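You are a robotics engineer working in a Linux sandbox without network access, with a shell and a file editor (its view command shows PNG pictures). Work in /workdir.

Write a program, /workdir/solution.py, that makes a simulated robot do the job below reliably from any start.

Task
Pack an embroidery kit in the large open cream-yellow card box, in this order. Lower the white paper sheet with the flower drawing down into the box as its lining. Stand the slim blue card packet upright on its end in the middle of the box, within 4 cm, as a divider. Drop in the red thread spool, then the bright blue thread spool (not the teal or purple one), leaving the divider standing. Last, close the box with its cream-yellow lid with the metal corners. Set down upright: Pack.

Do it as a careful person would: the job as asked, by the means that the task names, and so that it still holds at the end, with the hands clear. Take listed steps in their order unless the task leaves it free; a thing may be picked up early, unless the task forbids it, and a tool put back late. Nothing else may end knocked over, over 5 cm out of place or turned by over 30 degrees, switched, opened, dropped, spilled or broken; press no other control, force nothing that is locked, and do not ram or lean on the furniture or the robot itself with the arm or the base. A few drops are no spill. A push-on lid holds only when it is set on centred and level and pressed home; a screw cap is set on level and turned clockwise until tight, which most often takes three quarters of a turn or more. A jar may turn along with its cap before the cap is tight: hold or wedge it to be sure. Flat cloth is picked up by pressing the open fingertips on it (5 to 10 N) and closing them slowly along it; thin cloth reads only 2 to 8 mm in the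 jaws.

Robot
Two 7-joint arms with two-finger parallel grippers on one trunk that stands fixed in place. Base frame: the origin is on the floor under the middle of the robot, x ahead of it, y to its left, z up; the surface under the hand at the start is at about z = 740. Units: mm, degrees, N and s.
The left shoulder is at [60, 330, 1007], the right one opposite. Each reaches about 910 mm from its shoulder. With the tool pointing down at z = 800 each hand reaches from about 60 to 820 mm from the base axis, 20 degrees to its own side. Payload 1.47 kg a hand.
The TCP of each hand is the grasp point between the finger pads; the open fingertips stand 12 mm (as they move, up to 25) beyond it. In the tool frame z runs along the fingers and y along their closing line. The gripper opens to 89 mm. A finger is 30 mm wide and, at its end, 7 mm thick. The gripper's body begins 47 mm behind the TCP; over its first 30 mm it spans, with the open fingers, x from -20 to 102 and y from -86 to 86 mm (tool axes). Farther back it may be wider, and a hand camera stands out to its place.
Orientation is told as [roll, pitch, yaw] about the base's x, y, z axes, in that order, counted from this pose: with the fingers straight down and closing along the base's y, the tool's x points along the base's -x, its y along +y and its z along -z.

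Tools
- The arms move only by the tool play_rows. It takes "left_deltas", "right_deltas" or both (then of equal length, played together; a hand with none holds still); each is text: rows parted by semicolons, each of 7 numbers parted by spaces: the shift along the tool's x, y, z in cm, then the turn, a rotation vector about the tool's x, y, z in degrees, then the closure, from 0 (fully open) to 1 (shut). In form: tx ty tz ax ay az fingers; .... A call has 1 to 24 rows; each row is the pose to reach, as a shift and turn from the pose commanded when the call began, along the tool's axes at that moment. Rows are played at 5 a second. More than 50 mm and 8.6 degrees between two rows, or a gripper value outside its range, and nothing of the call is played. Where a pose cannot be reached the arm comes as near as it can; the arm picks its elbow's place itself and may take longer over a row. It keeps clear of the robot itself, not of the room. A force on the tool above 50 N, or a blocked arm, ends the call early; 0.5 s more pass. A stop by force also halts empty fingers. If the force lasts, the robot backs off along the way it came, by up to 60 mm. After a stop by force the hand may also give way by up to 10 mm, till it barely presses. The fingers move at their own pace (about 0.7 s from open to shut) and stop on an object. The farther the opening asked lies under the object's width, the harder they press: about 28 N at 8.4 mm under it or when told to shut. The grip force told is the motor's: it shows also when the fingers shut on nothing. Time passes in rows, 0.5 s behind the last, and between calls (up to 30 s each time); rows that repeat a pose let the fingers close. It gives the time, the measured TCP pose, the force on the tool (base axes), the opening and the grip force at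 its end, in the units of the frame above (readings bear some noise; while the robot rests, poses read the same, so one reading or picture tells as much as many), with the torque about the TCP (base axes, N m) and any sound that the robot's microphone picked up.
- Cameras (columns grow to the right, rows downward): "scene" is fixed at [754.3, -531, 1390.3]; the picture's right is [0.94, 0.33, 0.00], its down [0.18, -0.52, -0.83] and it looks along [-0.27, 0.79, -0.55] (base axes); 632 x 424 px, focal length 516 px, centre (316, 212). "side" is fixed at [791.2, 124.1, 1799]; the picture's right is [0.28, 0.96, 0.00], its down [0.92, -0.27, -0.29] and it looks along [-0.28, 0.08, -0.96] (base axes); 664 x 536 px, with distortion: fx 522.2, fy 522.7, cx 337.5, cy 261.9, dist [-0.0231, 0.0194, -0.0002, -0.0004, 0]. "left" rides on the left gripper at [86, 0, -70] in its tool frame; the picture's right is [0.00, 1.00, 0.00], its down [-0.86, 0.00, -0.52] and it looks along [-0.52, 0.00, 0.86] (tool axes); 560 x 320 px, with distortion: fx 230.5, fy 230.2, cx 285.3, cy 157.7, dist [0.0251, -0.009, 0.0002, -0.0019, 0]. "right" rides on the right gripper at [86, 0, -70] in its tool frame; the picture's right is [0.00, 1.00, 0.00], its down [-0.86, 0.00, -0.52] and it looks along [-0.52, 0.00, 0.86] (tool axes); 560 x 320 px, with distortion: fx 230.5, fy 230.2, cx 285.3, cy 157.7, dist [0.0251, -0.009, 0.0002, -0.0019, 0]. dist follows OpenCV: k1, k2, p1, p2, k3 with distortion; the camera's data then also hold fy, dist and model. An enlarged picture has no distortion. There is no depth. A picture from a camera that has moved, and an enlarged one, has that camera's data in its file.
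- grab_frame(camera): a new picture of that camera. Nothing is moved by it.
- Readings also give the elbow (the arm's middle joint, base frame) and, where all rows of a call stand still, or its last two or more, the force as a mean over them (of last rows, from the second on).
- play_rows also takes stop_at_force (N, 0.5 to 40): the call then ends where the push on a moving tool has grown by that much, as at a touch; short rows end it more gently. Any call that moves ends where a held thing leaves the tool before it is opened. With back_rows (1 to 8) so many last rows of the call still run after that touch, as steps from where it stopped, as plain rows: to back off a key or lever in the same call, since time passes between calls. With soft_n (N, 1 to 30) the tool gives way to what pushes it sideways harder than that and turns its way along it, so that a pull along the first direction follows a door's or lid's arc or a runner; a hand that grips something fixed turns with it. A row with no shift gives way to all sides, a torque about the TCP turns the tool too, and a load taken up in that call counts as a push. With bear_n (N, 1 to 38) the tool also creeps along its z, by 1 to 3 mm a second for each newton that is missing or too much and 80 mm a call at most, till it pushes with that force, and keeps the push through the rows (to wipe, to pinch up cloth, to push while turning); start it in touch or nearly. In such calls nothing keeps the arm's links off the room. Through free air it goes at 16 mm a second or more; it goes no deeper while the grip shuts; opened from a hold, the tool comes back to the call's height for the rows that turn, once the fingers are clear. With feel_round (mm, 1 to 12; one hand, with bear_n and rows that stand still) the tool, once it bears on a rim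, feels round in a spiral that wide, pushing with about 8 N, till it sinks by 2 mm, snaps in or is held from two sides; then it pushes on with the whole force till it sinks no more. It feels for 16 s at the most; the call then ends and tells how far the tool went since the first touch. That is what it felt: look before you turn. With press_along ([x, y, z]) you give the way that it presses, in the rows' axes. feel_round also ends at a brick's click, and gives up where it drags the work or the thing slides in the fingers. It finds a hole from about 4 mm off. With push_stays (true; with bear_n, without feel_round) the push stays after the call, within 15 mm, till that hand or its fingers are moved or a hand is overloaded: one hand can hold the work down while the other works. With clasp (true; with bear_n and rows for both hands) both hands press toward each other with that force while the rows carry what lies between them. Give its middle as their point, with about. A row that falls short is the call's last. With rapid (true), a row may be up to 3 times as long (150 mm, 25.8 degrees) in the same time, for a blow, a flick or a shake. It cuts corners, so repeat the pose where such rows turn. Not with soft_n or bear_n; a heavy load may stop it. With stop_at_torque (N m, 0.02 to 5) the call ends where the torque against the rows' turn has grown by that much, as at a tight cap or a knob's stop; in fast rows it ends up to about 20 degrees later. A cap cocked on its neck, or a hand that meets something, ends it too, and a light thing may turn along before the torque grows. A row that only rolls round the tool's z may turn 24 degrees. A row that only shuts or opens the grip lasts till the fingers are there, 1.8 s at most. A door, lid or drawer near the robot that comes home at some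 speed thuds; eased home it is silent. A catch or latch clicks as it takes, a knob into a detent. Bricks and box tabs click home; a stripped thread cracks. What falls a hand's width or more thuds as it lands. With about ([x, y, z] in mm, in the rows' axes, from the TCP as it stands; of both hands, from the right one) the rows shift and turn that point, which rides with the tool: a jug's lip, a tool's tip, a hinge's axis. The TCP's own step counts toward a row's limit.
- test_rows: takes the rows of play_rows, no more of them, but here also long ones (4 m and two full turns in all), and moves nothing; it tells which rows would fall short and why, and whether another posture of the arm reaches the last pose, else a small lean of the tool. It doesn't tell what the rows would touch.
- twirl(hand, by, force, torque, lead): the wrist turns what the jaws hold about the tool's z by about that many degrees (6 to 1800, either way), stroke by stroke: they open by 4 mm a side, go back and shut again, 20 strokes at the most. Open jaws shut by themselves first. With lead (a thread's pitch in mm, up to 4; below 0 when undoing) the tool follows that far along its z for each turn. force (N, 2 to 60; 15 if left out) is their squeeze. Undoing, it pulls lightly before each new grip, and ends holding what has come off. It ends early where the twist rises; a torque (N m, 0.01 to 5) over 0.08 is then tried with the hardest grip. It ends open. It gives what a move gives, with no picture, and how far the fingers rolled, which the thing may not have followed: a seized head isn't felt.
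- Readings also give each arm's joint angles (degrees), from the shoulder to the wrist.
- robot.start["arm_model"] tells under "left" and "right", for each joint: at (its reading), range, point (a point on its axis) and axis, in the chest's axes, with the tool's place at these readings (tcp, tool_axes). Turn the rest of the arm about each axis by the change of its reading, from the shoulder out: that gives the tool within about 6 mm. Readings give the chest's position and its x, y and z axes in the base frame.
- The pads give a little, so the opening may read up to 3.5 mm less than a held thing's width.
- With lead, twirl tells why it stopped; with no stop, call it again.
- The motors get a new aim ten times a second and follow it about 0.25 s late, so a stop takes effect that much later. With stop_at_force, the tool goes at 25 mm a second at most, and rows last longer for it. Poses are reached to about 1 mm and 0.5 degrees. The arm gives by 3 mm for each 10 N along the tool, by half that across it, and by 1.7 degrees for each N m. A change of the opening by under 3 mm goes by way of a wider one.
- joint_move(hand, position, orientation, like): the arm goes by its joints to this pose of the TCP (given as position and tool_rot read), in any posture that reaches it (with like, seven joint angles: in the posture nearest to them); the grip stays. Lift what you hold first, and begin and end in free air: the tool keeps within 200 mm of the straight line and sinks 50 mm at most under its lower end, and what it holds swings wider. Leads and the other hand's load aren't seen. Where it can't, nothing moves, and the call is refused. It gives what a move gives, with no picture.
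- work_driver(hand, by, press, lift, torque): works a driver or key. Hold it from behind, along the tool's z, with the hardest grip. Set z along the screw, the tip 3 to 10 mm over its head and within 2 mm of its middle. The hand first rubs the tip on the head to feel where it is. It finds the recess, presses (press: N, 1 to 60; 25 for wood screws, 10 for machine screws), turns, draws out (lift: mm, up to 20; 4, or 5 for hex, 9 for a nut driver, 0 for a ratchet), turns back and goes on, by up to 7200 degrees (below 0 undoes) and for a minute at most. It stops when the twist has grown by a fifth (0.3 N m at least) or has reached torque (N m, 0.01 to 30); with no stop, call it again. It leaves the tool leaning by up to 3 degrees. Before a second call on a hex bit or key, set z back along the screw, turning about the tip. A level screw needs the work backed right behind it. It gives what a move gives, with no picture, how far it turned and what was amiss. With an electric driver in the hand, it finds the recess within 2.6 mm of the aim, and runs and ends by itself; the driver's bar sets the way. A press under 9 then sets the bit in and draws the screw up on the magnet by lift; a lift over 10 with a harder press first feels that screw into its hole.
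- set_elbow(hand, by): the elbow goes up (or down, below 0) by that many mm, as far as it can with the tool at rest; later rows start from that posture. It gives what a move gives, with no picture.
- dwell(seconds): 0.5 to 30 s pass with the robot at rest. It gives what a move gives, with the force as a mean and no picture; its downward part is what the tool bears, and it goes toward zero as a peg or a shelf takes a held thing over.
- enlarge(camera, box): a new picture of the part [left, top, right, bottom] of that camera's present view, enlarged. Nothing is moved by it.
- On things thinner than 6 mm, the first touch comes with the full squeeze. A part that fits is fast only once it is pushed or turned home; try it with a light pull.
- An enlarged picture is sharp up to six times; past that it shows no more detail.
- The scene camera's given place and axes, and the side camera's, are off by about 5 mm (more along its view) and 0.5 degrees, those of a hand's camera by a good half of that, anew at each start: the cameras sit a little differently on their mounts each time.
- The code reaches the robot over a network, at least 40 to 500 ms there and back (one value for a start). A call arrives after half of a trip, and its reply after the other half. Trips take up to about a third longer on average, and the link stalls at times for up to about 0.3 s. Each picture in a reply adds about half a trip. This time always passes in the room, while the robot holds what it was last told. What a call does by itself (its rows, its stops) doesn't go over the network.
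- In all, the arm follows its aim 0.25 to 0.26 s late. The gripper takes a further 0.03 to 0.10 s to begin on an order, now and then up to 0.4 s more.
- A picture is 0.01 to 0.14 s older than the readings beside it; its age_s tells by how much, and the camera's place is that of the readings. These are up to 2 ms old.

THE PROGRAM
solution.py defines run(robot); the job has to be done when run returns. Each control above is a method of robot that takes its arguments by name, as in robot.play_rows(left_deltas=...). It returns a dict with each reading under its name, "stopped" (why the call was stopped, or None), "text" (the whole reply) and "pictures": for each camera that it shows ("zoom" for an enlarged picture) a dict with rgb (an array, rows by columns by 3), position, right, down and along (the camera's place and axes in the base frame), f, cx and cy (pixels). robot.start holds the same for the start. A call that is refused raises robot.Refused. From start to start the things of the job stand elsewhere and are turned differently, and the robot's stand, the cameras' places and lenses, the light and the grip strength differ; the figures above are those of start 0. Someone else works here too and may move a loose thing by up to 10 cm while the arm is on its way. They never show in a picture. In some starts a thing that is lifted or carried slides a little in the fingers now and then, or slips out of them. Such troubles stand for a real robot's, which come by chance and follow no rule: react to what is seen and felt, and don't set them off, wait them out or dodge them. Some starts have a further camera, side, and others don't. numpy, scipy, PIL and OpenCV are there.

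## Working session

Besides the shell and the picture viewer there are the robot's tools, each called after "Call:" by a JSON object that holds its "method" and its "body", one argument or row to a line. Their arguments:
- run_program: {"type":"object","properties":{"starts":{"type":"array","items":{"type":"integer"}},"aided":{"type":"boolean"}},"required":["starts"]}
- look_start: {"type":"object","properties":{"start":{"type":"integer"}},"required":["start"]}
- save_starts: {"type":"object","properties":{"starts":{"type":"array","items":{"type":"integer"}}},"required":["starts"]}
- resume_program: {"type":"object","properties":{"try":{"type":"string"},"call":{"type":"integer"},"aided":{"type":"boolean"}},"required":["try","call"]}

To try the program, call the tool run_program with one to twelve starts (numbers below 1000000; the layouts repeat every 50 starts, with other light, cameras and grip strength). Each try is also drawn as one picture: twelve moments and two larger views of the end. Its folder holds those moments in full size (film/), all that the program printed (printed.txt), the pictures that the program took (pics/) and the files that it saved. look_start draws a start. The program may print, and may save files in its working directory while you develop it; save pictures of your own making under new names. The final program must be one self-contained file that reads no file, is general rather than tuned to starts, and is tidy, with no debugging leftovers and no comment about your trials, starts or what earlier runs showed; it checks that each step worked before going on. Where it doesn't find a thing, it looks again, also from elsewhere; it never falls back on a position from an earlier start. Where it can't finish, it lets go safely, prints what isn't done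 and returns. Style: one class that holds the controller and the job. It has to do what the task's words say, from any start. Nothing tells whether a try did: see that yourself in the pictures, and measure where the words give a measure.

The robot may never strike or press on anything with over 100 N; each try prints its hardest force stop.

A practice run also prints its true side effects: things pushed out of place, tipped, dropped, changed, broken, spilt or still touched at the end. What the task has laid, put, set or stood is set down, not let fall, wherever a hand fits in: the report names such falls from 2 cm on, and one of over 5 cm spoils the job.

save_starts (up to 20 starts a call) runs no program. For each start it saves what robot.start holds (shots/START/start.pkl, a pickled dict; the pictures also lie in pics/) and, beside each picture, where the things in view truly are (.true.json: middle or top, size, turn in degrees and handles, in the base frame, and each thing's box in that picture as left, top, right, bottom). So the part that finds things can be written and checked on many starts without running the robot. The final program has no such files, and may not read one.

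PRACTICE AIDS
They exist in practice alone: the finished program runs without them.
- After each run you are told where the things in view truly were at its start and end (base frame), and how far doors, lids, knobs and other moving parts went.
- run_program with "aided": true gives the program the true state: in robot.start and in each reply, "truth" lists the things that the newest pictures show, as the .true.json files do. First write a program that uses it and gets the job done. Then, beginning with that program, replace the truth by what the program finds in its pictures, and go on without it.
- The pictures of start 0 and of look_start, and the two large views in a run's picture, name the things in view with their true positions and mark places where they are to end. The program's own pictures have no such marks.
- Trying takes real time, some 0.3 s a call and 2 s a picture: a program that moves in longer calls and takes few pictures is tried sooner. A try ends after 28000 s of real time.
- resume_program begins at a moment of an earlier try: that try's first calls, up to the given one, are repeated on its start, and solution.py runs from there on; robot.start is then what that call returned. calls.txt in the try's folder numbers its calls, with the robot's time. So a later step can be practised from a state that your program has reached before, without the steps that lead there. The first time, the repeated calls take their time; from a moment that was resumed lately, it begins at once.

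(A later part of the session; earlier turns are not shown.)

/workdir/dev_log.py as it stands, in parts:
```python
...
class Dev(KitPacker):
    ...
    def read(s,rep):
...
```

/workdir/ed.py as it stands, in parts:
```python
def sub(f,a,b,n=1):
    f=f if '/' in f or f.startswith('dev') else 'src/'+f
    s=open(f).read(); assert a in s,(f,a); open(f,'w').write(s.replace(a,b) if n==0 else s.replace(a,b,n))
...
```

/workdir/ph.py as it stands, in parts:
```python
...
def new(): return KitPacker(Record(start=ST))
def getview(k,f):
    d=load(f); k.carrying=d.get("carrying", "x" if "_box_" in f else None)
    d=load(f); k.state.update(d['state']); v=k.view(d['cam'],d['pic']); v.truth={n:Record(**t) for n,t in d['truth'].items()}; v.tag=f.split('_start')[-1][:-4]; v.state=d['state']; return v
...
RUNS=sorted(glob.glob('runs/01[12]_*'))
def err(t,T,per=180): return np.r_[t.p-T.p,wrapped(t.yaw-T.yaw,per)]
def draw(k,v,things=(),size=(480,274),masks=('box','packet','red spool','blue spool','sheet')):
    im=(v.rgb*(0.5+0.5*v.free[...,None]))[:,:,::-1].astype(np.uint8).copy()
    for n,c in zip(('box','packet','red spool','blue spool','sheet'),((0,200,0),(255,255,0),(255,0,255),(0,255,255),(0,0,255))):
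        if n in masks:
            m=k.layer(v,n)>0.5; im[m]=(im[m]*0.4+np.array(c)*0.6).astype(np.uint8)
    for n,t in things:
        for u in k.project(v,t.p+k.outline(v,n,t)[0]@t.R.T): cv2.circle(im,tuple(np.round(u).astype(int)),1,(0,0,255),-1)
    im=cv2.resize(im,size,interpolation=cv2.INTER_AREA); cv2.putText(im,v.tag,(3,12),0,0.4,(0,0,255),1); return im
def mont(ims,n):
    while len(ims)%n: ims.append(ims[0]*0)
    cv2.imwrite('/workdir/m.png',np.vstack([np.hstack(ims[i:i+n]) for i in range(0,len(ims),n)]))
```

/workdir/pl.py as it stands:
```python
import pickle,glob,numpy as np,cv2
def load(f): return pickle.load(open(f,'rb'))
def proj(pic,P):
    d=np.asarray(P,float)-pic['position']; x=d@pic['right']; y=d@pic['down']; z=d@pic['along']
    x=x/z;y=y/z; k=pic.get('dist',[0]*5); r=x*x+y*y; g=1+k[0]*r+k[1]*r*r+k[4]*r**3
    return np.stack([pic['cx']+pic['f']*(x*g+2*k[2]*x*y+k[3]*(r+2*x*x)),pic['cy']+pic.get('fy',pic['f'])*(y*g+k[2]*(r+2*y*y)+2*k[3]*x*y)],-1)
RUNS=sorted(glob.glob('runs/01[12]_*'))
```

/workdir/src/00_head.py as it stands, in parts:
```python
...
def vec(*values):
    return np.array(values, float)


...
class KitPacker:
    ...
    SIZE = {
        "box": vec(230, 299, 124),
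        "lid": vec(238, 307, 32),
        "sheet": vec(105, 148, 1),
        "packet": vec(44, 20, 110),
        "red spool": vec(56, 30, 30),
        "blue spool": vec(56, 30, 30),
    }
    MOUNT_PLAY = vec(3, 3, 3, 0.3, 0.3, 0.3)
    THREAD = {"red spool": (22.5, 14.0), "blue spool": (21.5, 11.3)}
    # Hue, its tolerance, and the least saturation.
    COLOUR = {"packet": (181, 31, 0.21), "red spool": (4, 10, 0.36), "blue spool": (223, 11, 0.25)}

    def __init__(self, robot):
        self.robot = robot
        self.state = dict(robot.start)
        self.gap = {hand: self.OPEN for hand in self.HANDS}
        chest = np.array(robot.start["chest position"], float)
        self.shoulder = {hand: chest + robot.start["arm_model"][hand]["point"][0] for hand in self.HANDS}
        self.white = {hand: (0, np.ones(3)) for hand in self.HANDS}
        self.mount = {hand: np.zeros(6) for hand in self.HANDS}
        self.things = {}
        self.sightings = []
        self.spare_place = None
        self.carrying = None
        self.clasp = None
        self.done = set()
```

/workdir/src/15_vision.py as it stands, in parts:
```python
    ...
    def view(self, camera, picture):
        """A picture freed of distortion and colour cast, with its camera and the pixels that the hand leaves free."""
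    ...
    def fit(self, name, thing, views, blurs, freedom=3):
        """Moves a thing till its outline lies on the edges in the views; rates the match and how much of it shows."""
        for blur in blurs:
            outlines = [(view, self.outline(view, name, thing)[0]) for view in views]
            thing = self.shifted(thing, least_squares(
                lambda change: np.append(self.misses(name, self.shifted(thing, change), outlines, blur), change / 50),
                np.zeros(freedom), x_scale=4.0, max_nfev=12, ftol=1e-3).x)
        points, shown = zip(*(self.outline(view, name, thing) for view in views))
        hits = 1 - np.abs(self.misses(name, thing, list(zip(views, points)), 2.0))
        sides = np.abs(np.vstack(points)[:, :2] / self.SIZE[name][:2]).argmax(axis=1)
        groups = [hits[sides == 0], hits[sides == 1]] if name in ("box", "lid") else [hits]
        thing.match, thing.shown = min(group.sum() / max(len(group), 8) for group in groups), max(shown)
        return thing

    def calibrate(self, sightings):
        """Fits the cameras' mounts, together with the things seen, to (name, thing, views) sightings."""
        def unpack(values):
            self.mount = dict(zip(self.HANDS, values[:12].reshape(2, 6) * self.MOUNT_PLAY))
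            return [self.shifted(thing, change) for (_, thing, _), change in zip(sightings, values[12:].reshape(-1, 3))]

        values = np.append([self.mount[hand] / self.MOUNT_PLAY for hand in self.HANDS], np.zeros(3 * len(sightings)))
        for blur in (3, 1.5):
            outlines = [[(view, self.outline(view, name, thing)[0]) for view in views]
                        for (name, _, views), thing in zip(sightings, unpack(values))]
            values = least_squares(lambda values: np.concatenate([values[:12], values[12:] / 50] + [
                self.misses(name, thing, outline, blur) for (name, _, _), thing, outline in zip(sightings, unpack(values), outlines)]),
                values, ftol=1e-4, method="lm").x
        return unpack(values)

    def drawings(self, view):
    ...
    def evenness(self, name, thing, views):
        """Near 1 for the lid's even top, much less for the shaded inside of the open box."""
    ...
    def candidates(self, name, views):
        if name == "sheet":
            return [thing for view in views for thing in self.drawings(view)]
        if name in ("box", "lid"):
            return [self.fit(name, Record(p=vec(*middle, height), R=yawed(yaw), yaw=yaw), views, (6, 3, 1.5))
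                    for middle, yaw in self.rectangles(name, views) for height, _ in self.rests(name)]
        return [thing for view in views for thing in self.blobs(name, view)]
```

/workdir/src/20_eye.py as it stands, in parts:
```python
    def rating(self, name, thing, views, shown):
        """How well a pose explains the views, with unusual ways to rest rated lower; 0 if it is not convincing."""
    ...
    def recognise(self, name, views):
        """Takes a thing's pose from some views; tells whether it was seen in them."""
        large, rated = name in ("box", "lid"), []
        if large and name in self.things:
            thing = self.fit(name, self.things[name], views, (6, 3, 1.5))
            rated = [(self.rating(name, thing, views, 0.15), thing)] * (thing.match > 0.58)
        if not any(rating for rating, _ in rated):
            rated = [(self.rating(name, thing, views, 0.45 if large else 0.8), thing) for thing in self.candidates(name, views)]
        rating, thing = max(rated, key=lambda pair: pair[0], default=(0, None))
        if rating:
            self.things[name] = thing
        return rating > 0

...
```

View /workdir/m.png

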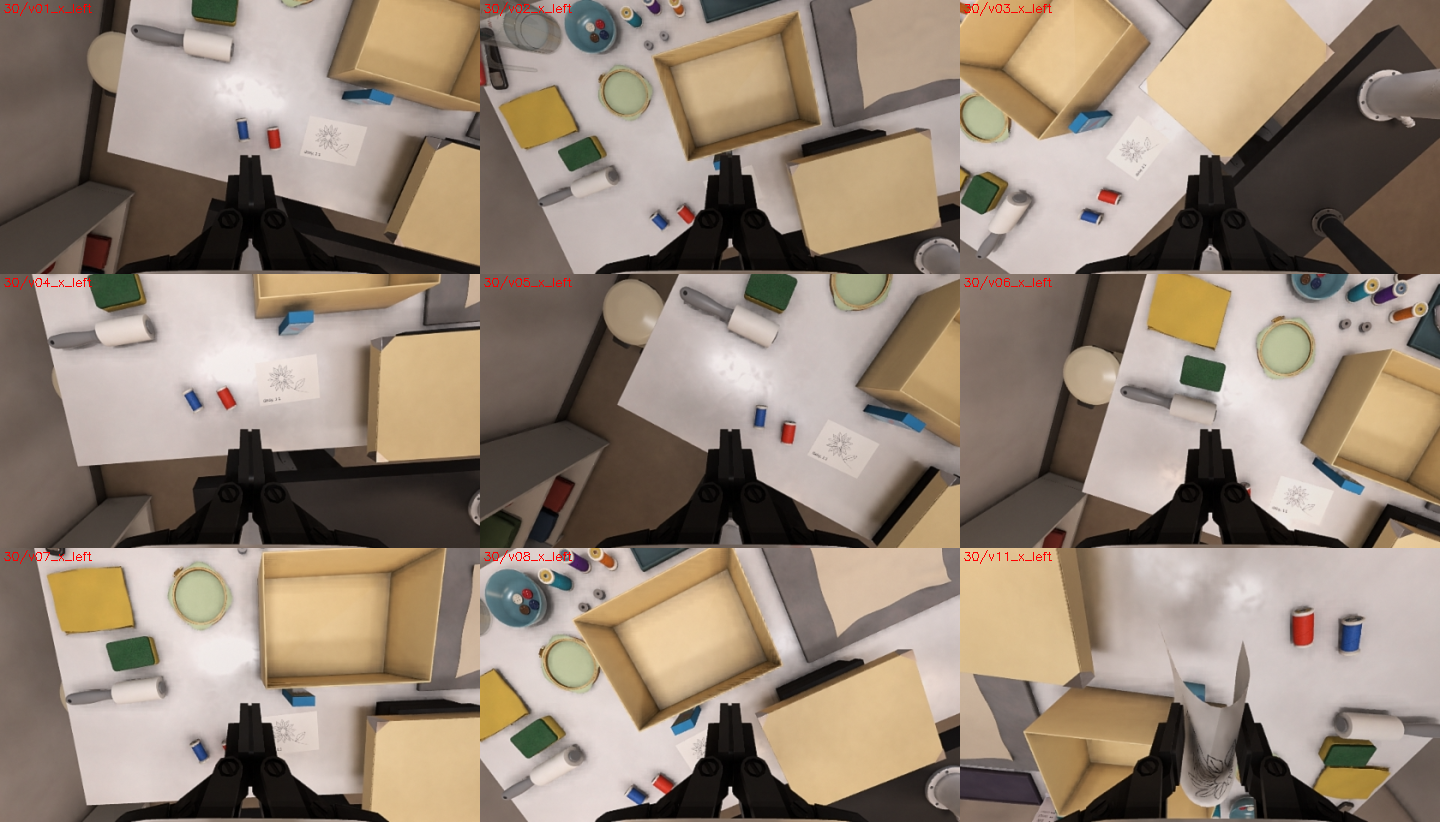

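```bash
cd /workdir; cat > q1.py <<'E'
from ph import *
k=new(); r='runs/018_start30'
V=[getview(k,f) for f in sorted(glob.glob(r+'/v*.pkl'))]
print(k.white)
ims=[]
for vs in ([V[0],V[1],V[2]],[V[6]],[V[7]]):
    for n in ('box','lid'):
        c=k.candidates(n,vs)
        for t in c: print(n,[v.tag for v in vs],err(t,V[0].truth[n]),round(t.match,2),round(t.shown,2),k.evenness(n,t,vs))
    b=max(k.candidates('box',vs),key=lambda t:t.match)
    for v in vs: ims.append(draw(k,v,[('box',V[0].truth['box']),('lid',V[0].truth['lid'])],size=(700,400),masks=('box',)))
mont(ims[:2]+ims[3:],2)
E
python q1.py
```

```text
{'left': (99935, array([1.1, 1. , 1. ], dtype=float32)), 'right': (0, array([1., 1., 1.]))}
box ['30/v01_x_left', '30/v02_x_left', '30/v03_x_left'] [-3.7 -6.9  0.  -0.1] 0.42 0.88 0.5414344783440179
box ['30/v01_x_left', '30/v02_x_left', '30/v03_x_left'] [-312.8 -208.     0.     0.9] 0.3 0.72 0.9284576978751935
lid ['30/v01_x_left', '30/v02_x_left', '30/v03_x_left'] [305.9 217.5   0.    0.1] 0.36 0.65 0.5590028522859962
lid ['30/v01_x_left', '30/v02_x_left', '30/v03_x_left'] [300.4 208.1  16.    0.5] 0.34 0.65 0.5660646622624025
lid ['30/v01_x_left', '30/v02_x_left', '30/v03_x_left'] [321.6 211.2 -79.   -6. ] 0.13 0.75 0.5914524832108209
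lid ['30/v01_x_left', '30/v02_x_left', '30/v03_x_left'] [-1.   3.5  0.  -0.6] 0.51 0.59 0.9295962629326153
lid ['30/v01_x_left', '30/v02_x_left', '30/v03_x_left'] [ 5.3 18.2 16.  -0.8] 0.37 0.56 0.9284186049436027
lid ['30/v01_x_left', '30/v02_x_left', '30/v03_x_left'] [ -0.8 -27.5 -79.   18.1] 0.11 0.64 0.820394404993313
box ['30/v07_x_left'] [ 1.3  3.4  0.  -0.3] 0.83 0.39 0.5016801212657442
box ['30/v07_x_left'] [-290. -170.    0.    0.] 0.0 0.0 0.928103716315232
lid ['30/v07_x_left'] [312.5 215.6   0.   -0.1] 0.88 0.51 0.48429254396590143
lid ['30/v07_x_left'] [316.  230.2  16.   -0.2] 0.47 0.51 0.4859440281321888
lid ['30/v07_x_left'] [295.7 209.7 -79.    0.1] 0.45 0.71 0.4865205405617414
lid ['30/v07_x_left'] [-0.2 15.   0.  -0.5] 0.87 0.27 0.9399877829357665
lid ['30/v07_x_left'] [ 5.9 24.7 16.  -0.7] 0.87 0.25 0.9400985586609327
lid ['30/v07_x_left'] [ 50.3  80.3 -79.   -0.8] 0.02 0.61 0.5599255511740757
box ['30/v08_x_left'] [-5.  -0.2  0.  -0.4] 0.5 0.87 0.4794477232151861
box ['30/v08_x_left'] [-296.8 -208.5    0.     0.3] 0.66 0.3 0.9373960681318801
lid ['30/v08_x_left'] [306.8 220.8   0.   -0.5] 0.59 0.67 0.48502789833314225
lid ['30/v08_x_left'] [299.7 224.4  16.   -0.4] 0.51 0.65 0.5079367568748375
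lid ['30/v08_x_left'] [295.7 202.8 -79.    0.1] 0.34 0.68 0.4372783603195008
lid ['30/v08_x_left'] [0.5 4.6 0.  0.2] 0.63 0.48 0.9404098973466579
lid ['30/v08_x_left'] [ 5.8 17.9 16.  -0.3] 0.61 0.44 0.9343976153972072
lid ['30/v08_x_left'] [ 52.3  61.4 -79.    0.8] 0.05 0.47 0.9297012743867626
```

View /workdir/m.png

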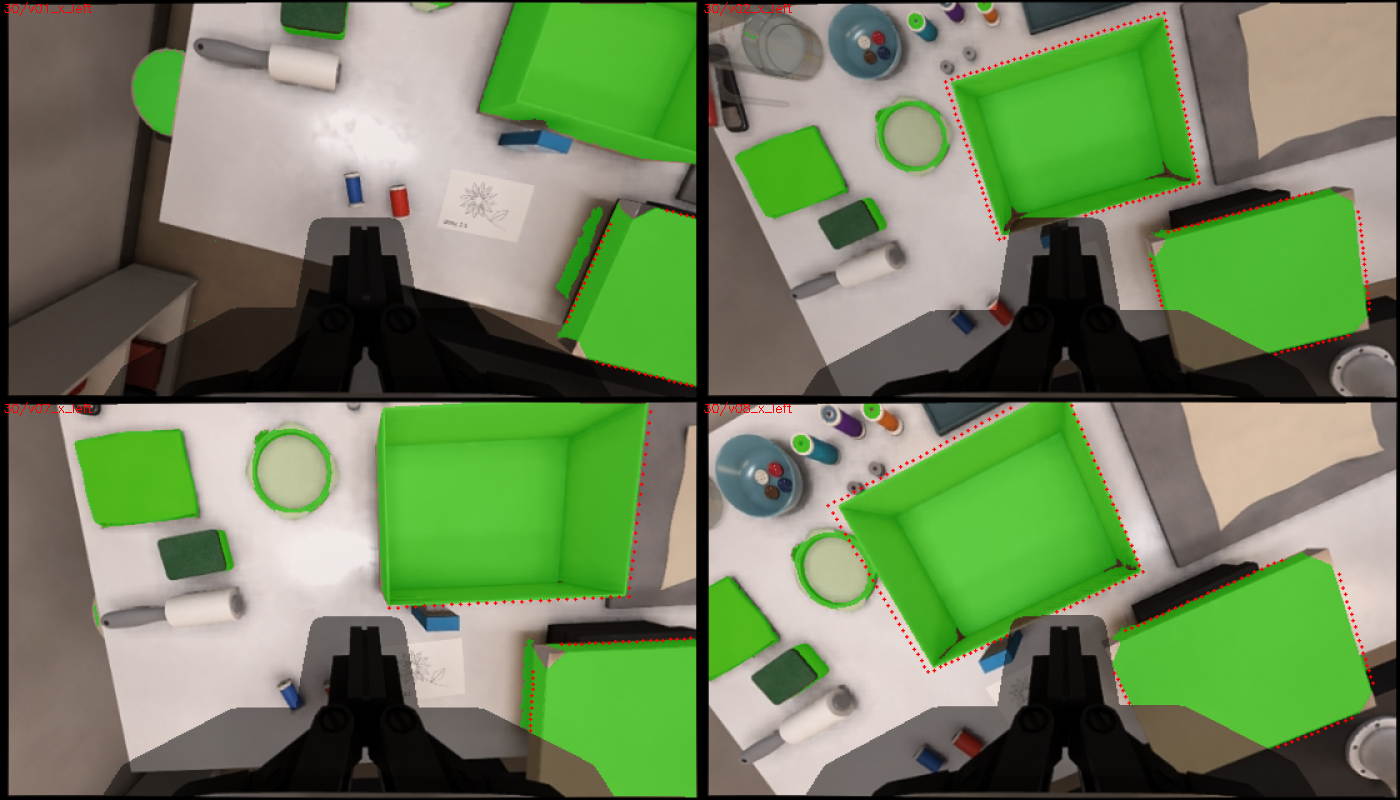

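```bash
cd /workdir; python - <<'E'
from ed import *
sub('00_head.py','MOUNT_PLAY = vec(3, 3, 3, 0.3, 0.3, 0.3)','MOUNT_PLAY = vec(3, 3, 6, 0.3, 0.3, 0.3)')
sub('00_head.py','        self.things = {}\n','        self.tolerance = 4.0\n        self.things = {}\n')
sub('15_vision.py','list(zip(views, points)), 2.0))','list(zip(views, points)), self.tolerance))')
sub('15_vision.py','''                values, ftol=1e-4, method="lm").x
''','''                values, ftol=1e-4, method="lm").x
        self.tolerance = 2.0
''')
sub('15_vision.py','for blur in (3, 1.5):\n            outlines = [[','for blur in (4, 2.5, 1.5):\n            outlines = [[')
sub('20_eye.py','[(self.rating(name, thing, views, 0.15), thing)] * (thing.match > 0.58)','[(self.rating(name, thing, views, 0.15), thing)]')
E
cat > q2.py <<'E'
from ph import *
for r in sorted(glob.glob('runs/018_*'))+RUNS:
    k=new(); V=[getview(k,f) for f in sorted(glob.glob(r+'/v*.pkl'))[:3]]
    out=[]
    for n in ('box','lid'):
        c=k.candidates(n,V); T=V[0].truth[n]
        good=[t for t in c if np.linalg.norm(t.p-T.p)<14]; bad=[t for t in c if np.linalg.norm(t.p-T.p)>=14]
        out+=[n,'good',[round(k.rating(n,t,V,.45),2) for t in good],[round(t.match,2) for t in good],'bad',round(max([k.rating(n,t,V,.45) for t in bad]+[0]),2)]
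    print(r[5:],*out)
E
python q2.py 2>&1 | sed 's/np.float64//g'
```

```text
018_start14 box good [(1.09)] [(0.82)] bad 0.0 lid good [(0.82)] [(0.64)] bad 0.0
018_start2 box good [(1.13)] [(0.91)] bad 0.0 lid good [(1.01)] [(0.82)] bad 0.0
018_start30 box good [(0.84)] [(0.58)] bad 0.0 lid good [(0.89)] [(0.71)] bad 0.66
011_start0 box good [(1.01)] [(0.74)] bad 0.0 lid good [(0.82)] [(0.62)] bad 0.0
011_start20 box good [(1.16)] [(0.92)] bad 0.0 lid good [(0.91)] [(0.73)] bad 0.0
011_start38 box good [(1.15)] [(0.88)] bad 0.0 lid good [(0.91)] [(0.73)] bad 0.0
011_start9 box good [(0.97)] [(0.73)] bad 0.0 lid good [(0.79)] [(0.62)] bad 0.0
012_start1 box good [(1.15)] [(0.91)] bad 0.0 lid good [(0.92)] [(0.74)] bad 0.0
012_start10 box good [(1.02)] [(0.78)] bad 0.0 lid good [(0.82)] [(0.65)] bad 0.0
012_start14 box good [(1.12)] [(0.85)] bad 0.0 lid good [(0.83)] [(0.65)] bad 0.0
012_start18 box good [(1.07)] [(0.84)] bad 0.0 lid good [(0.89)] [(0.7)] bad 0.0
012_start2 box good [(1.14)] [(0.92)] bad 0.0 lid good [(1.02)] [(0.83)] bad 0.0
012_start23 box good [] [] bad 0.0 lid good [(0.88)] [(0.7)] bad 0.68
012_start3 box good [(0.95)] [(0.69)] bad 0.0 lid good [(0.79)] [(0.6)] bad 0.0
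012_start30 box good [(0.85)] [(0.59)] bad 0.0 lid good [(0.89)] [(0.71)] bad 0.0
012_start33 box good [(1.01)] [(0.77)] bad 0.0 lid good [(0.77)] [(0.59)] bad 0.0
012_start39 box good [] [] bad 0.0 lid good [(0.84)] [(0.66)] bad 0.0
012_start5 box good [] [] bad 0.0 lid good [(0.84)] [(0.66)] bad 0.0
012_start7 box good [(0.92)] [(0.66)] bad 0.0 lid good [0.0] [(0.48)] bad 0.0
```

```bash
cd /workdir; cat > sm.py <<'E'
"""summary of logs: only the notable lines"""
import sys,glob,re,numpy as np
for r in sorted(glob.glob('runs/%s_*'%sys.argv[1]),key=lambda s:int(s.split('start')[-1])):
    L=open(r+'/log.txt').read().split('\n'); out=[]
    for l in L:
        m=re.search(r'see (\w+ ?\w*) \[.*err \[([^\]]*)\]',l)
        if m:
            e=np.array(m.group(2).split(),float)
            if np.abs(e[:3]).max()>5.5 or abs(e[3])>9: out.append(re.sub(r' cpu.*','',l))
        elif any(w in l for w in ('MISS','Error','False','thud','short')) or ('stop' in l and 'changed by as much' not in l): out.append(l[:170])
    done=[l for l in L if 'DONE' in l]
    print('==',r[5:],'inspects',len(done),'last',L[-2][:14])
    for l in out[:int(sys.argv[2]) if len(sys.argv)>2 else 14]: print('   ',re.sub(r' +',' ',l))
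E
cat src/*.py dev_log.py > solution.py; python -c "import solution"
```

```text
(no output)
```

Call:
{"method": "run_program", "body": {
  "starts": [2,14,30],
  "aided": true
}}

```text
start 2: the program ran to its end; ended at 492 s after 201 calls; force stops 0; side effects: none; picture: runs/019_start2/film.png
truly, at the start (base frame, mm): pattern sheet middle [480.0, 200.0, 740.0]; cream storage box middle [741.0, 58.0, 802.0], turned -1.0 degrees; bead pack middle [493.0, 566.0, 795.0], turned 110.0 degrees; cream storage box top [741.0, 58.0, 744.0], turned -1.0 degrees; thread spool middle [450.0, 350.0, 755.0], turned -105.0 degrees; thread spool middle [450.0, 430.0, 755.0], turned -105.0 degrees; cream storage box lid middle [430.0, -100.0, 835.0], turned 0.0 degrees; archive box lid middle [430.0, -100.0, 806.0], turned 0.0 degrees; archive box middle [430.0, -100.0, 778.0], turned 0.0 degrees
truly, at the end (base frame, mm): pattern sheet middle [741.0, 90.0, 744.0]; cream storage box middle [751.0, 64.0, 802.0], turned 0.0 degrees; bead pack middle [751.0, 65.0, 799.0], turned 180.0 degrees; cream storage box top [751.0, 64.0, 744.0], turned 0.0 degrees; thread spool middle [724.0, 147.0, 759.0], turned -15.0 degrees; thread spool middle [781.0, 131.0, 759.0], turned 30.0 degrees; cream storage box lid middle [752.0, 65.0, 851.0], turned 0.0 degrees; lint roller middle [610.0, 610.0, 766.0], turned -85.0 degrees
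truly, parts that move: teal iron dial turns from 0 (shut) to 270 (open) degrees: 0 at the start, 0 to 0 on the way, 0 at the end
end t 491.9 calls 201

start 14: the program ran to its end; ended at 306 s after 153 calls; force stops 0; side effects: none; picture: runs/019_start14/film.png
truly, at the start (base frame, mm): pattern sheet middle [430.0, 250.0, 740.0]; cream storage box middle [725.0, 139.0, 802.0], turned 2.0 degrees; bead pack middle [542.0, 355.0, 795.0], turned -104.0 degrees; cream storage box top [725.0, 139.0, 744.0], turned 2.0 degrees; thread spool middle [400.0, 400.0, 755.0], turned -105.0 degrees; thread spool middle [400.0, 480.0, 755.0], turned -105.0 degrees; cream storage box lid middle [380.0, -50.0, 835.0], turned 0.0 degrees; archive box lid middle [380.0, -50.0, 806.0], turned 0.0 degrees; archive box middle [380.0, -50.0, 778.0], turned 0.0 degrees
truly, at the end (base frame, mm): pattern sheet middle [744.0, 144.0, 744.0]; cream storage box middle [738.0, 147.0, 802.0], turned 2.0 degrees; bead pack middle [733.0, 143.0, 799.0], turned 180.0 degrees; cream storage box top [739.0, 146.0, 744.0], turned 2.0 degrees; thread spool middle [705.0, 45.0, 760.0], turned 2.0 degrees; thread spool middle [699.0, 220.0, 760.0], turned -13.0 degrees; cream storage box lid middle [740.0, 147.0, 852.0], turned 2.0 degrees; lint roller middle [560.0, 660.0, 766.0], turned -85.0 degrees
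truly, parts that move: teal iron dial turns from 0 (shut) to 270 (open) degrees: 0 at the start, 0 to 0 on the way, 0 at the end
end t 305.9 calls 153

start 30: the program ran to its end; ended at 331 s after 151 calls; force stops 0; side effects: none; picture: runs/019_start30/film.png
truly, at the start (base frame, mm): pattern sheet middle [430.0, 200.0, 740.0]; cream storage box middle [690.0, 120.0, 802.0], turned 0.0 degrees; bead pack middle [545.0, 195.0, 795.0], turned 89.0 degrees; cream storage box top [690.0, 120.0, 744.0], turned 0.0 degrees; thread spool middle [400.0, 350.0, 755.0], turned -105.0 degrees; thread spool middle [400.0, 430.0, 755.0], turned -105.0 degrees; cream storage box lid middle [380.0, -100.0, 835.0], turned 0.0 degrees; archive box lid middle [380.0, -100.0, 806.0], turned 0.0 degrees; archive box middle [380.0, -100.0, 778.0], turned 0.0 degrees
truly, at the end (base frame, mm): pattern sheet middle [686.0, 118.0, 744.0]; cream storage box middle [701.0, 127.0, 802.0], turned 0.0 degrees; bead pack middle [705.0, 126.0, 799.0], turned 90.0 degrees; cream storage box top [701.0, 127.0, 744.0], turned 0.0 degrees; thread spool middle [675.0, 46.0, 759.0], turned 82.0 degrees; thread spool middle [671.0, 207.0, 759.0], turned 0.0 degrees; cream storage box lid middle [700.0, 127.0, 851.0], turned 0.0 degrees; lint roller middle [560.0, 610.0, 766.0], turned -85.0 degrees; sponge middle [650.0, 560.0, 756.0]
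truly, parts that move: teal iron dial turns from 0 (shut) to 270 (open) degrees: 0 at the start, 0 to 0 on the way, 0 at the end
end t 330.7 calls 151
```

```bash
cd /workdir; python sm.py 019 30; sed -n '24,200p' runs/019_start2/log.txt | cut -c1-150
```

```text
== 019_start2 inspects 6 last  486.9 #200 se
     123.3 #44 stop stopped in row 20 (left hand): the held thing left the tool; the comma [691.8 151.9 986.6] [-0.7 -2.7 -0.9] open 0.1
     123.3 #44 text heard: thud
     125.5 #46 MISS packet [10]
     177.5 #63 stop stopped in row 12 (left hand): the force on the tool changed by as muc [535.9 219.5 833.9] [-0.3 0.7 -0.2] open 43.3
     222.4 #82 stop stopped in row 10 (left hand): the force on the tool changed by as muc [739.5 58.2 838. ] [-0.4 0.5 0.7] open 19.7
     261.0 #98 MISS box [18]
     292.3 #110 see red spool [20] [715.1 140.3 759. ] 74 m 0.84 s 1.0 err [ 1.1 0.3 0. 50.5]
     325.7 #120 MISS box [22]
     351.9 #132 see red spool [24] [715.2 140. 759. ] 75 m 0.84 s 1.0 err [ 1.2 -0. 0. 50.8]
     351.9 #132 see blue spool [24] [772.2 124. 759. ] 119 m 0.79 s 1.0 err [ 1.2 -0. 0. -84.9]
     379.7 #146 MISS lid [30, 31]
== 019_start14 inspects 4 last  303.0 #152 se
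     19.9 #10 MISS sheet [1, 2, 3]
     113.1 #53 stop stopped in row 11 (left hand): the force on the tool changed by as muc [727.2 138.7 837.6] [ 0.2 -0.1 1.8] open 19.6
     149.4 #69 MISS box [14]
     174.0 #81 see red spool [16] [702.7 40.6 759. ] 91 m 0.82 s 1.0 err [ 1.7 0.6 -1. 67.3]
     200.8 #91 MISS box [18]
     227.0 #103 see red spool [20] [702.7 41.1 759. ] 90 m 0.82 s 1.0 err [ 1.7 1.1 -1. 66.4]
     227.0 #103 see blue spool [20] [699.6 220.1 759. ] 75 m 0.8 s 1.0 err [ 2.6 1.1 0. 50.8]
== 019_start30 inspects 4 last  327.5 #150 se
     22.5 #10 see box [1, 2, 3] [686. 113.4 802. ] 0 m 0.58 s 0.88 err [-4. -6.6 0. -0.1]
     97.4 #40 MISS packet [9]
     131.4 #57 stop stopped in row 10 (left hand): the force on the tool changed by as muc [694. 116.9 837.3] [0.7 0. 0.8] open 43.0
     190.6 #82 see red spool [15] [666.2 37. 759. ] 89 m 0.83 s 1.0 err [ 2.2 -2. 0. 64.5]
     241.6 #101 see red spool [18] [665.9 36.7 759. ] 88 m 0.84 s 1.0 err [ 1.9 -2.3 0. 64. ]
     241.6 #101 see blue spool [18] [662.9 198.2 759. ] 88 m 0.8 s 1.0 err [ 1.9 -1.8 0. 64.2]
  74.7 #26    TRUE sheet [744.5  81.  941. ] -0.53 tilt 64.0
  74.7 #27 see box [7] [741.9  57.9 802. ] 0 m 0.84 s 0.8 err [ 0.9 -0.1  0.   0.7] cpu 0.1
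  76.9 #28    TRUE sheet [740.2  84.5 901. ] 0.0 tilt 65.0
  82.7 #29    TRUE sheet [740.   82.2 783. ] 0.8 tilt 65.0
  85.0 #30    TRUE sheet [735.  82. 744.] 1.09 tilt 68.0
  88.9 #31    TRUE sheet [731.5  83.  744. ] 0.55 tilt 8.0
  96.0 #35 see box [8] [742.   57.6 802. ] 0 m 0.84 s 0.97 err [ 1.  -0.4  0.   0.6] cpu 0.09
  96.0 #35 lined True
  96.0 #35 DONE ['sheet'] [  4  28  28  65 -15  69   8]
  96.0 #35  plan grasp the packet [494.7 564.1 833. ] head 110 lean 15 gap 56.0 cost 1.63 room 94.93 cpu 0.0
 103.2 #38 see packet [9] [494.  566.4 795. ] 109 m 0.87 s 1.0 err [ 1.   0.4  0.  -0.9] cpu 0.98
 118.4 #43    TRUE packet [495. 566. 955.] 109.0 tilt 0
 118.4 #43  plan stand the packet up [739.4  57.6 849. ] head 0 lean 15 gap 0 cost 0.06 room 60.19 cpu 0.0
 123.3 #44    TRUE packet [581. 240. 750.] 82.0 tilt 90
 123.3 #44   stop stopped in row 20 (left hand): the held thing left the tool; the comma [691.8 151.9 986.6] [-0.7 -2.7 -0.9] open 0.1
 123.3 #44   text heard: thud
 125.5 #46 see box [10] [741.9  57.3 802. ] 0 m 0.87 s 0.85 err [ 0.9 -0.7  0.  -0.2] cpu 0.08
 125.5 #46 MISS packet [10]
 133.4 #49 see packet [11] [583.8 239.1 750. ] 82 m 0.88 s 1.0 err [ 2.8 -0.9  0.   0.2] cpu 0.88
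 133.4 #49 DONE ['sheet'] [-35 -21   7 142   4  38  -2]
 133.4 #49  plan grasp the packet [544.9 244.4 770.6] head 172 lean 25 gap 80.0 cost 18.19 room 52.05 cpu 0.02
 146.8 #54 see packet [12] [581.3 240.7 750. ] 82 m 0.88 s 1.0 err [0.3 0.7 0.  0.4] cpu 1.03
 163.2 #59    TRUE packet [580. 239. 970.] 83.0 tilt 90
 163.2 #59  plan stand the packet up [536.4 220.  846.2] head -110 lean 65 gap 0 cost 0.88 room 23.06 cpu 0.21
 167.5 #60    TRUE packet [531. 202. 951.] 160.0 tilt 0
 168.8 #61    TRUE packet [529. 201. 914.] 160.0 tilt 0
 174.1 #62    TRUE packet [528. 199. 808.] 160.0 tilt 0
 177.5 #63    TRUE packet [529. 200. 795.] 160.0 tilt 0
 177.5 #63   stop stopped in row 12 (left hand): the force on the tool changed by as muc [535.9 219.5 833.9] [-0.3  0.7 -0.2] open 43.3
 189.4 #69 see box [13] [742.3  57.6 802. ] 0 m 0.86 s 0.9 err [ 1.3 -0.4  0.  -0.3] cpu 0.07
 189.4 #69 see packet [13] [528.6 201.4 795. ] 156 m 0.66 s 1.0 err [ 0.6  1.4  0.  -3.8] cpu 0.31
 189.4 #69 DONE ['sheet'] [ 45  30 -37  64  21  71 -10]
 189.4 #69  plan grasp the packet [526.3 202.4 833. ] head -24 lean 15 gap 56.0 cost 1.84 room 59.93 cpu 0.0
 194.4 #72 see packet [14] [528.2 201.1 795. ] 160 m 0.82 s 1.0 err [0.2 1.1 0.  0.1] cpu 0.7
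 208.7 #77    TRUE packet [529. 200. 952.] 160.0 tilt 0
 208.7 #77  plan stand the packet up [739.7  57.6 849. ] head 0 lean 15 gap 0 cost 0.08 room 60.19 cpu 0.0
 212.0 #78    TRUE packet [744.  57. 952.] 179.0 tilt 2
 212.0 #79 see box [15] [741.6  58.1 802. ] 0 m 0.78 s 0.7 err [ 0.6  0.1  0.  -0.2] cpu 0.07
 214.1 #80    TRUE packet [742.  59. 916.] -180.0 tilt 0
 219.4 #81    TRUE packet [742.  58. 809.] 180.0 tilt 1
 222.4 #82    TRUE sheet [731.   83.5 744. ] 0.55 tilt 1.0
 222.4 #82    TRUE packet [742.  58. 799.] 180.0 tilt 0
 222.4 #82   stop stopped in row 10 (left hand): the force on the tool changed by as muc [739.5  58.2 838. ] [-0.4  0.5  0.7] open 19.7
 232.0 #88 see box [16] [741.8  57.8 802. ] 0 m 0.83 s 0.82 err [ 0.8 -0.2  0.  -0.3] cpu 0.08
 232.0 #88 see packet [16] [742.5  59.5 799. ] 0 m 0.87 s 1.0 err [0.5 0.5 0.  0.3] cpu 0.37
 232.0 #88 DONE ['packet', 'sheet'] [ 44  29 -34  65  19  70  -9]
 232.0 #88  plan grasp the red spool [451.9 350.4 767.3] head 25 lean 0 gap 56.0 cost 2.64 room 16.01 cpu 0.0
 237.8 #91 see red spool [17] [451.1 350.5 755. ] 24 m 0.75 s 1.0 err [1.1 0.5 0.  0.1] cpu 0.6
 253.7 #96    TRUE red spool [450. 348. 978.] 24 tilt 90
 253.7 #96  plan put the red spool into the box [712.2 138.  789.3] head -105 lean 0 gap 0 cost 8.49 room 8.83 cpu 2.71
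 261.0 #97    TRUE red spool [713. 139. 976.] 24 tilt 91
 261.0 #98 MISS box [18]
 265.2 #99    TRUE red spool [ 695.   77. 1104.] 24 tilt 111
 265.2 #100 see box [19] [742.   57.7 802. ] 0 m 0.91 s 0.62 err [ 1.  -0.3  0.  -0.3] cpu 0.09
 269.3 #101    TRUE red spool [713. 138. 976.] 24 tilt 90
 271.4 #102    TRUE red spool [712. 139. 938.] 24 tilt 90
 278.1 #103    TRUE red spool [713. 138. 821.] 24 tilt 91
 281.0 #104    TRUE red spool [714. 140. 774.] 24 tilt 90
 284.6 #106    TRUE red spool [714. 140. 759.] 24 tilt 90
 292.3 #110 see box [20] [741.8  57.7 802. ] 0 m 0.85 s 0.79 err [ 0.8 -0.3  0.  -0.4] cpu 0.07
 292.3 #110 see packet [20] [742.5  59.3 799. ] 0 m 0.87 s 1.0 err [ 0.5  0.3  0.  -0.1] cpu 0.36
 292.3 #110 see red spool [20] [715.1 140.3 759. ] 74 m 0.84 s 1.0 err [ 1.1  0.3  0.  50.5] cpu 0.22
 292.3 #110 DONE ['packet', 'red spool', 'sheet'] [ 49  32 -44  64  26  72 -12]
 292.3 #110  plan grasp the blue spool [451.8 430.4 767.3] head 24 lean 0 gap 66.0 cost 0.64 room 99.0 cpu 0.0
 298.7 #113 see blue spool [21] [450.8 430.  755. ] 204 m 0.78 s 1.0 err [0.8 0.  0.  0. ] cpu 0.63
 315.2 #118    TRUE blue spool [451. 430. 974.] 24 tilt 91
 315.2 #118  plan put the blue spool into the box [772.3 122.5 793.8] head -60 lean 15 gap 0 cost 22.08 room 5.65 cpu 5.89
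 325.7 #119    TRUE blue spool [775. 123. 972.] 24 tilt 110
 325.7 #120 MISS box [22]
 328.9 #121    TRUE blue spool [ 688.   78. 1100.] 24 tilt 111
 328.9 #122 see box [23] [741.6  57.4 802. ] 0 m 0.9 s 0.61 err [ 0.6 -0.6  0.  -0.3] cpu 0.1
 332.1 #123    TRUE blue spool [773. 125. 971.] 24 tilt 110
 333.4 #124    TRUE blue spool [772. 125. 932.] 24 tilt 108
 339.1 #125    TRUE blue spool [773. 126. 817.] 24 tilt 106
 341.8 #126    TRUE blue spool [770. 125. 774.] 24 tilt 105
 345.5 #128    TRUE blue spool [771. 124. 759.] 24 tilt 90
 351.9 #132 see box [24] [742.1  57.3 802. ] 0 m 0.85 s 0.8 err [ 1.1 -0.7  0.  -0.3] cpu 0.07
 351.9 #132 see packet [24] [742.6  59.1 799. ] 180 m 0.87 s 1.0 err [ 0.6  0.1  0.  -0.3] cpu 0.35
 351.9 #132 see red spool [24] [715.2 140.  759. ] 75 m 0.84 s 1.0 err [ 1.2 -0.   0.  50.8] cpu 0.25
 351.9 #132 see blue spool [24] [772.2 124.  759. ] 119 m 0.79 s 1.0 err [  1.2  -0.    0.  -84.9] cpu 0.25
 351.9 #132 DONE ['blue spool', 'packet', 'red spool', 'sheet'] [ 55  35 -55  64  33  73 -15]
 354.7 #134 see box [25] [741.8  57.8 802. ] 0 m 0.86 s 0.79 err [ 0.8 -0.2  0.  -0.3] cpu 0.05
 358.1 #136 see lid [26] [430.3 -99.6 835. ] 0 m 0.66 s 0.57 err [0.3 0.4 0.  0.3] cpu 0.08
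 371.5 #140 namespace(side=90, offset=30, lean=5, pitch=22, turn=np.float64(-0.5819172019851919), cost=0.9846938775510203)
 376.7 #143 see lid [28, 29] [428.3 -99.  835. ] -1 m 0.66 s 0.33 err [-1.7  1.   0.  -0.7] cpu 0.13
 379.7 #146 MISS lid [30, 31]
 391.4 #151 see lid [32] [430.  -99.8 835. ] 0 m 0.71 s 0.68 err [0.  0.2 0.  0.4] cpu 0.1
 394.9 #153 see box [33] [742.   57.4 802. ] 0 m 0.88 s 0.88 err [ 1.  -0.6  0.  -0.4] cpu 0.07
 398.4 #155 see lid [34] [430.2 -99.7 835. ] 0 m 0.75 s 0.68 err [0.2 0.3 0.  0.3] cpu 0.11
 412.5 #159 namespace(side=90, offset=30, lean=5, pitch=22, turn=np.float64(-0.6818648539265553), cost=0.9846938775510203)
 417.5 #162 see lid [36, 37] [428.  -99.2 835. ] -1 m 0.66 s 0.31 err [-2.   0.8  0.  -0.5] cpu 0.13
 420.5 #165 see lid [38, 39] [428.4 -98.9 835. ] 0 m 0.48 s 0.25 err [-1.6  1.1  0.  -0.2] cpu 0.13
 420.5 #165 see box [33, 35] [741.6  59.3 802. ] 0 m 0.57 s 0.93 err [ 0.6  1.3  0.  -0.5] cpu 0.08
 420.5 #165 calib [ 0.7 -0.3  0.  -0.4] [0.  0.6 0.  0.2] [ 1.9 -0.5  1.5 -0.1  0.2 -0.1] [ 2.6 -0.2 -0.7 -0.2  0.1  0. ]
 431.9 #169    TRUE lid [431. -99. 869.] 0.0 tilt 1
 431.9 #169 carry [429.3 -99.2 852.1] sq 21.6 [-0.1  1.6 -1.8] d 348.62
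 434.0 #170    TRUE lid [433. -99. 906.] 0.0 tilt 1
 434.0 #170 carry [430.7 -99.2 889.3] sq 21.0 [-0.7  0.  -0.4] d 348.41
 435.1 #171    TRUE lid [432. -99. 910.] 0.0 tilt 1
 435.1 #171 carry [430.  -99.5 893.6] sq 20.85 [ 1.3 -1.3 -1.9] d 348.51
 437.2 #172    TRUE lid [485. -73. 910.] 0.0 tilt 0
 437.2 #172 carry [483.3 -73.3 893.3] sq 20.5 [ 1.3  0.4 -0.2] d 348.6
 439.3 #173    TRUE lid [539. -47. 909.] 0.0 tilt 0
 439.3 #173 carry [536.6 -47.3 892.7] sq 22.55 [-0.4 -0.7 -1.1] d 348.51
 441.5 #174    TRUE lid [592. -22. 910.] 0.0 tilt 1
 441.5 #174 carry [589.4 -21.8 892.9] sq 21.85 [-0.8 -0.7 -1.9] d 348.43
 443.6 #175    TRUE lid [642.   5. 910.] -1.0 tilt 1
 443.6 #175 carry [640.2   4.6 893.3] sq 21.8 [ 1.   1.  -0.7] d 348.24
 445.7 #176    TRUE lid [694.  31. 910.] -1.0 tilt 1
 445.7 #176 carry [691.   31.1 894. ] sq 21.6 [-0.4  0.8 -1.3] d 348.64
 447.9 #177    TRUE lid [744.  59. 910.] -1.0 tilt 1
 447.9 #177 carry [741.4  58.8 893.9] sq 21.95 [-0.1  0.7 -1.5] d 348.13
 450.0 #178    TRUE lid [735.  48. 904.] 0.0 tilt 5
 450.0 #178 carry [733.2  48.3 887.1] sq 21.47 [-1.8  0.  -0.4] d 348.22
 451.4 #179    TRUE lid [735.  47. 899.] -1.0 tilt 5
 451.4 #179 carry [733.5  48.1 882.3] sq 22.66 [-0.2 -0.2  1.2] d 348.15
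 452.7 #180    TRUE lid [734.  48. 894.] 0.0 tilt 5
 452.7 #180 carry [732.9  48.4 877.5] sq 21.5 [-1.2 -1.5  0.4] d 348.17
 454.0 #181    TRUE lid [734.  48. 889.] -1.0 tilt 5
 454.0 #181 carry [732.2  48.6 872.5] sq 22.87 [-0.8 -0.2  1. ] d 348.39
 455.3 #182    TRUE lid [734.  49. 884.] -1.0 tilt 5
 455.3 #182 carry [733.2  49.2 867.9] sq 21.49 [ 0.6 -0.8  1.3] d 348.34
 457.4 #183    TRUE sheet [735.   84.5 744. ] 0.55 tilt 1.0
 457.4 #183    TRUE box [745.  59. 802.] 0.0 tilt 0
 457.4 #183    TRUE packet [745.  60. 799.] 180.0 tilt 0
 457.4 #183    TRUE lid [745.  58. 885.] -1.0 tilt 5
 457.4 #183    TRUE red spool [717. 141. 759.] 24 tilt 90
 457.4 #183    TRUE blue spool [775. 125. 759.] 24 tilt 90
 457.4 #183 carry [743.4  59.2 868.2] sq 21.9 [-0.1 -1.2  1.1] d 348.18
 459.2 #184    TRUE sheet [740.5  89.5 744. ] 0.55 tilt 1.0
 459.2 #184    TRUE box [750.  64. 802.] 0.0 tilt 0
 459.2 #184    TRUE packet [751.  64. 799.] 180.0 tilt 1
 459.2 #184    TRUE lid [750.  64. 884.] -1.0 tilt 5
 459.2 #184    TRUE red spool [723. 146. 759.] 24 tilt 90
 459.2 #184    TRUE blue spool [780. 130. 759.] 24 tilt 90
 459.2 #184 carry [748.7  64.3 868. ] sq 22.48 [-1.6 -1.   1. ] d 348.16
 460.7 #185    TRUE lid [751.  64. 881.] -1.0 tilt 4
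 460.7 #185 carry [748.8  64.7 864.5] sq 21.93 [-1.1 -0.9  0.2] d 348.4
 462.1 #186    TRUE lid [751.  65. 878.] -1.0 tilt 2
 462.1 #186 carry [749.2  64.7 861.7] sq 22.44 [ 0.7 -0.9 -1. ] d 347.93
 463.5 #187    TRUE lid [752.  65. 874.] -1.0 tilt 2
 463.5 #187 carry [749.6  64.9 857.9] sq 21.53 [ 0.  -0.1 -1.2] d 348.08
 464.8 #188    TRUE lid [752.  65. 872.] -1.0 tilt 0
 464.8 #188 carry [749.1  64.9 855.5] sq 22.04 [ 0.8 -0.1 -1.1] d 348.12
 466.1 #189    TRUE lid [751.  65. 868.] 0.0 tilt 1
 466.1 #189 carry [748.2  64.7 852.4] sq 21.5 [-0.2 -1.2 -1.1] d 347.91
 467.3 #190 carry [748.5  65.  851.3] sq 21.55 [-0.6 -0.3 -0.8] d 347.91
 468.6 #191    TRUE lid [752.  64. 863.] 0.0 tilt 1
 468.6 #191 carry [748.8  64.2 846.8] sq 21.65 [ 0.5  0.3 -0.9] d 348.21
 469.9 #192    TRUE lid [752.  65. 859.] -1.0 tilt 1
 469.9 #192 carry [749.1  64.5 843.2] sq 21.9 [-0.1  1.   0.3] d 348.22
 471.0 #193 carry [748.7  65.2 841.3] sq 21.89 [ 1.7  1.2 -2.3] d 348.01
 473.7 #194    TRUE lid [751.  65. 851.] 0.0 tilt 0
 473.7 #194   stop stopped in row 9 (left hand): the force on the tool changed by as much [721.7 240.1 864.4] [0.8 1.4 0.4] open 64.0
 473.7 #194 carry [749.5  65.2 835. ] sq 1.41 [-0.1  0.   0.1] d 349.41
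 473.7 #194 nest (-1, 9) True
 486.9 #200 see lid [40] [752.4  64.9 851. ] 0 m 0.91 s 0.69 err [ 0.4 -0.1  0.  -0.2] cpu 0.08
```

View /workdir/runs/019_start2/film.png

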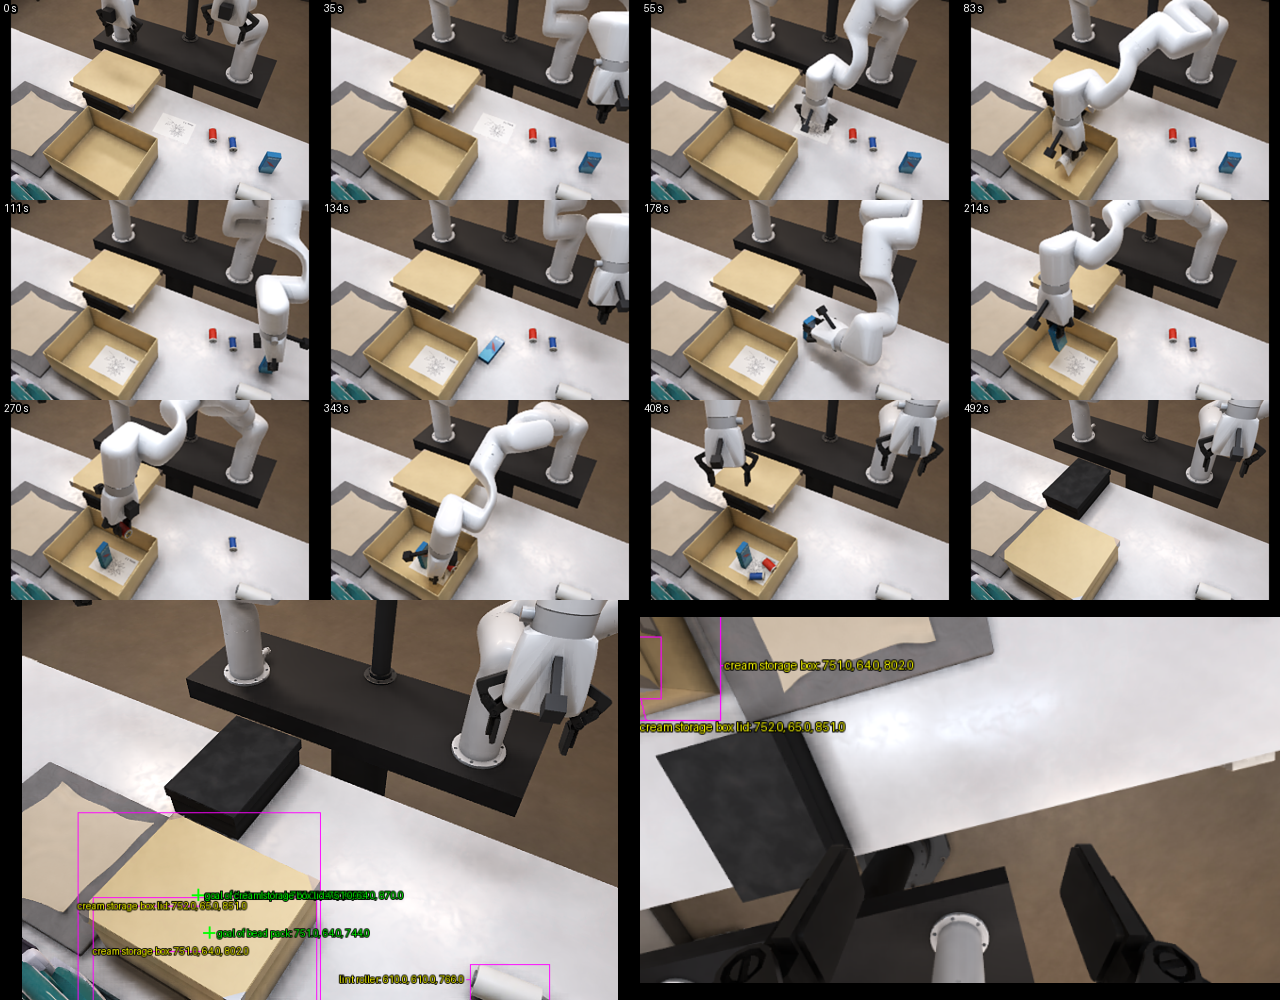

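```bash
cd /workdir; cat >> ph.py <<'E'
def full(f):
    """controller in the state it had when the view was taken"""
    d=load(f); k=new(); k.mount=d['mount']; k.white=d['white']; k.things={n:Record(**t) for n,t in d['things'].items()}
    k.tolerance=2.0 if k.things else 4.0
    return k,getview(k,f)
def vf(r,n): return glob.glob('runs/%s/v%02d_*.pkl'%(r,n))[0]
E
cat > sv.py <<'E'
"""sv.py run:view[,view..] ... : draw views with masks and the believed outlines"""
from ph import *
ims=[]; masks=('box','packet','red spool','blue spool') if '-m' in sys.argv else ()
for a in sys.argv[1:]:
    if a[0]=='-': continue
    r,ns=a.split(':'); r=r.replace('_','_start')
    for n in ns.split(','):
        k,v=full(vf(r,int(n))); ims.append(draw(k,v,[(n,t) for n,t in k.things.items() if n!='sheet'] if '-n' not in sys.argv else [],masks=masks,size=(480,274) if '-l' not in sys.argv else (700,400)))
mont(ims,3 if '-l' not in sys.argv else 2)
E
python sv.py -m 019_2:18,22,28,29,30,31,35 019_14:14 019_30:9
```

```text
(no output)
```

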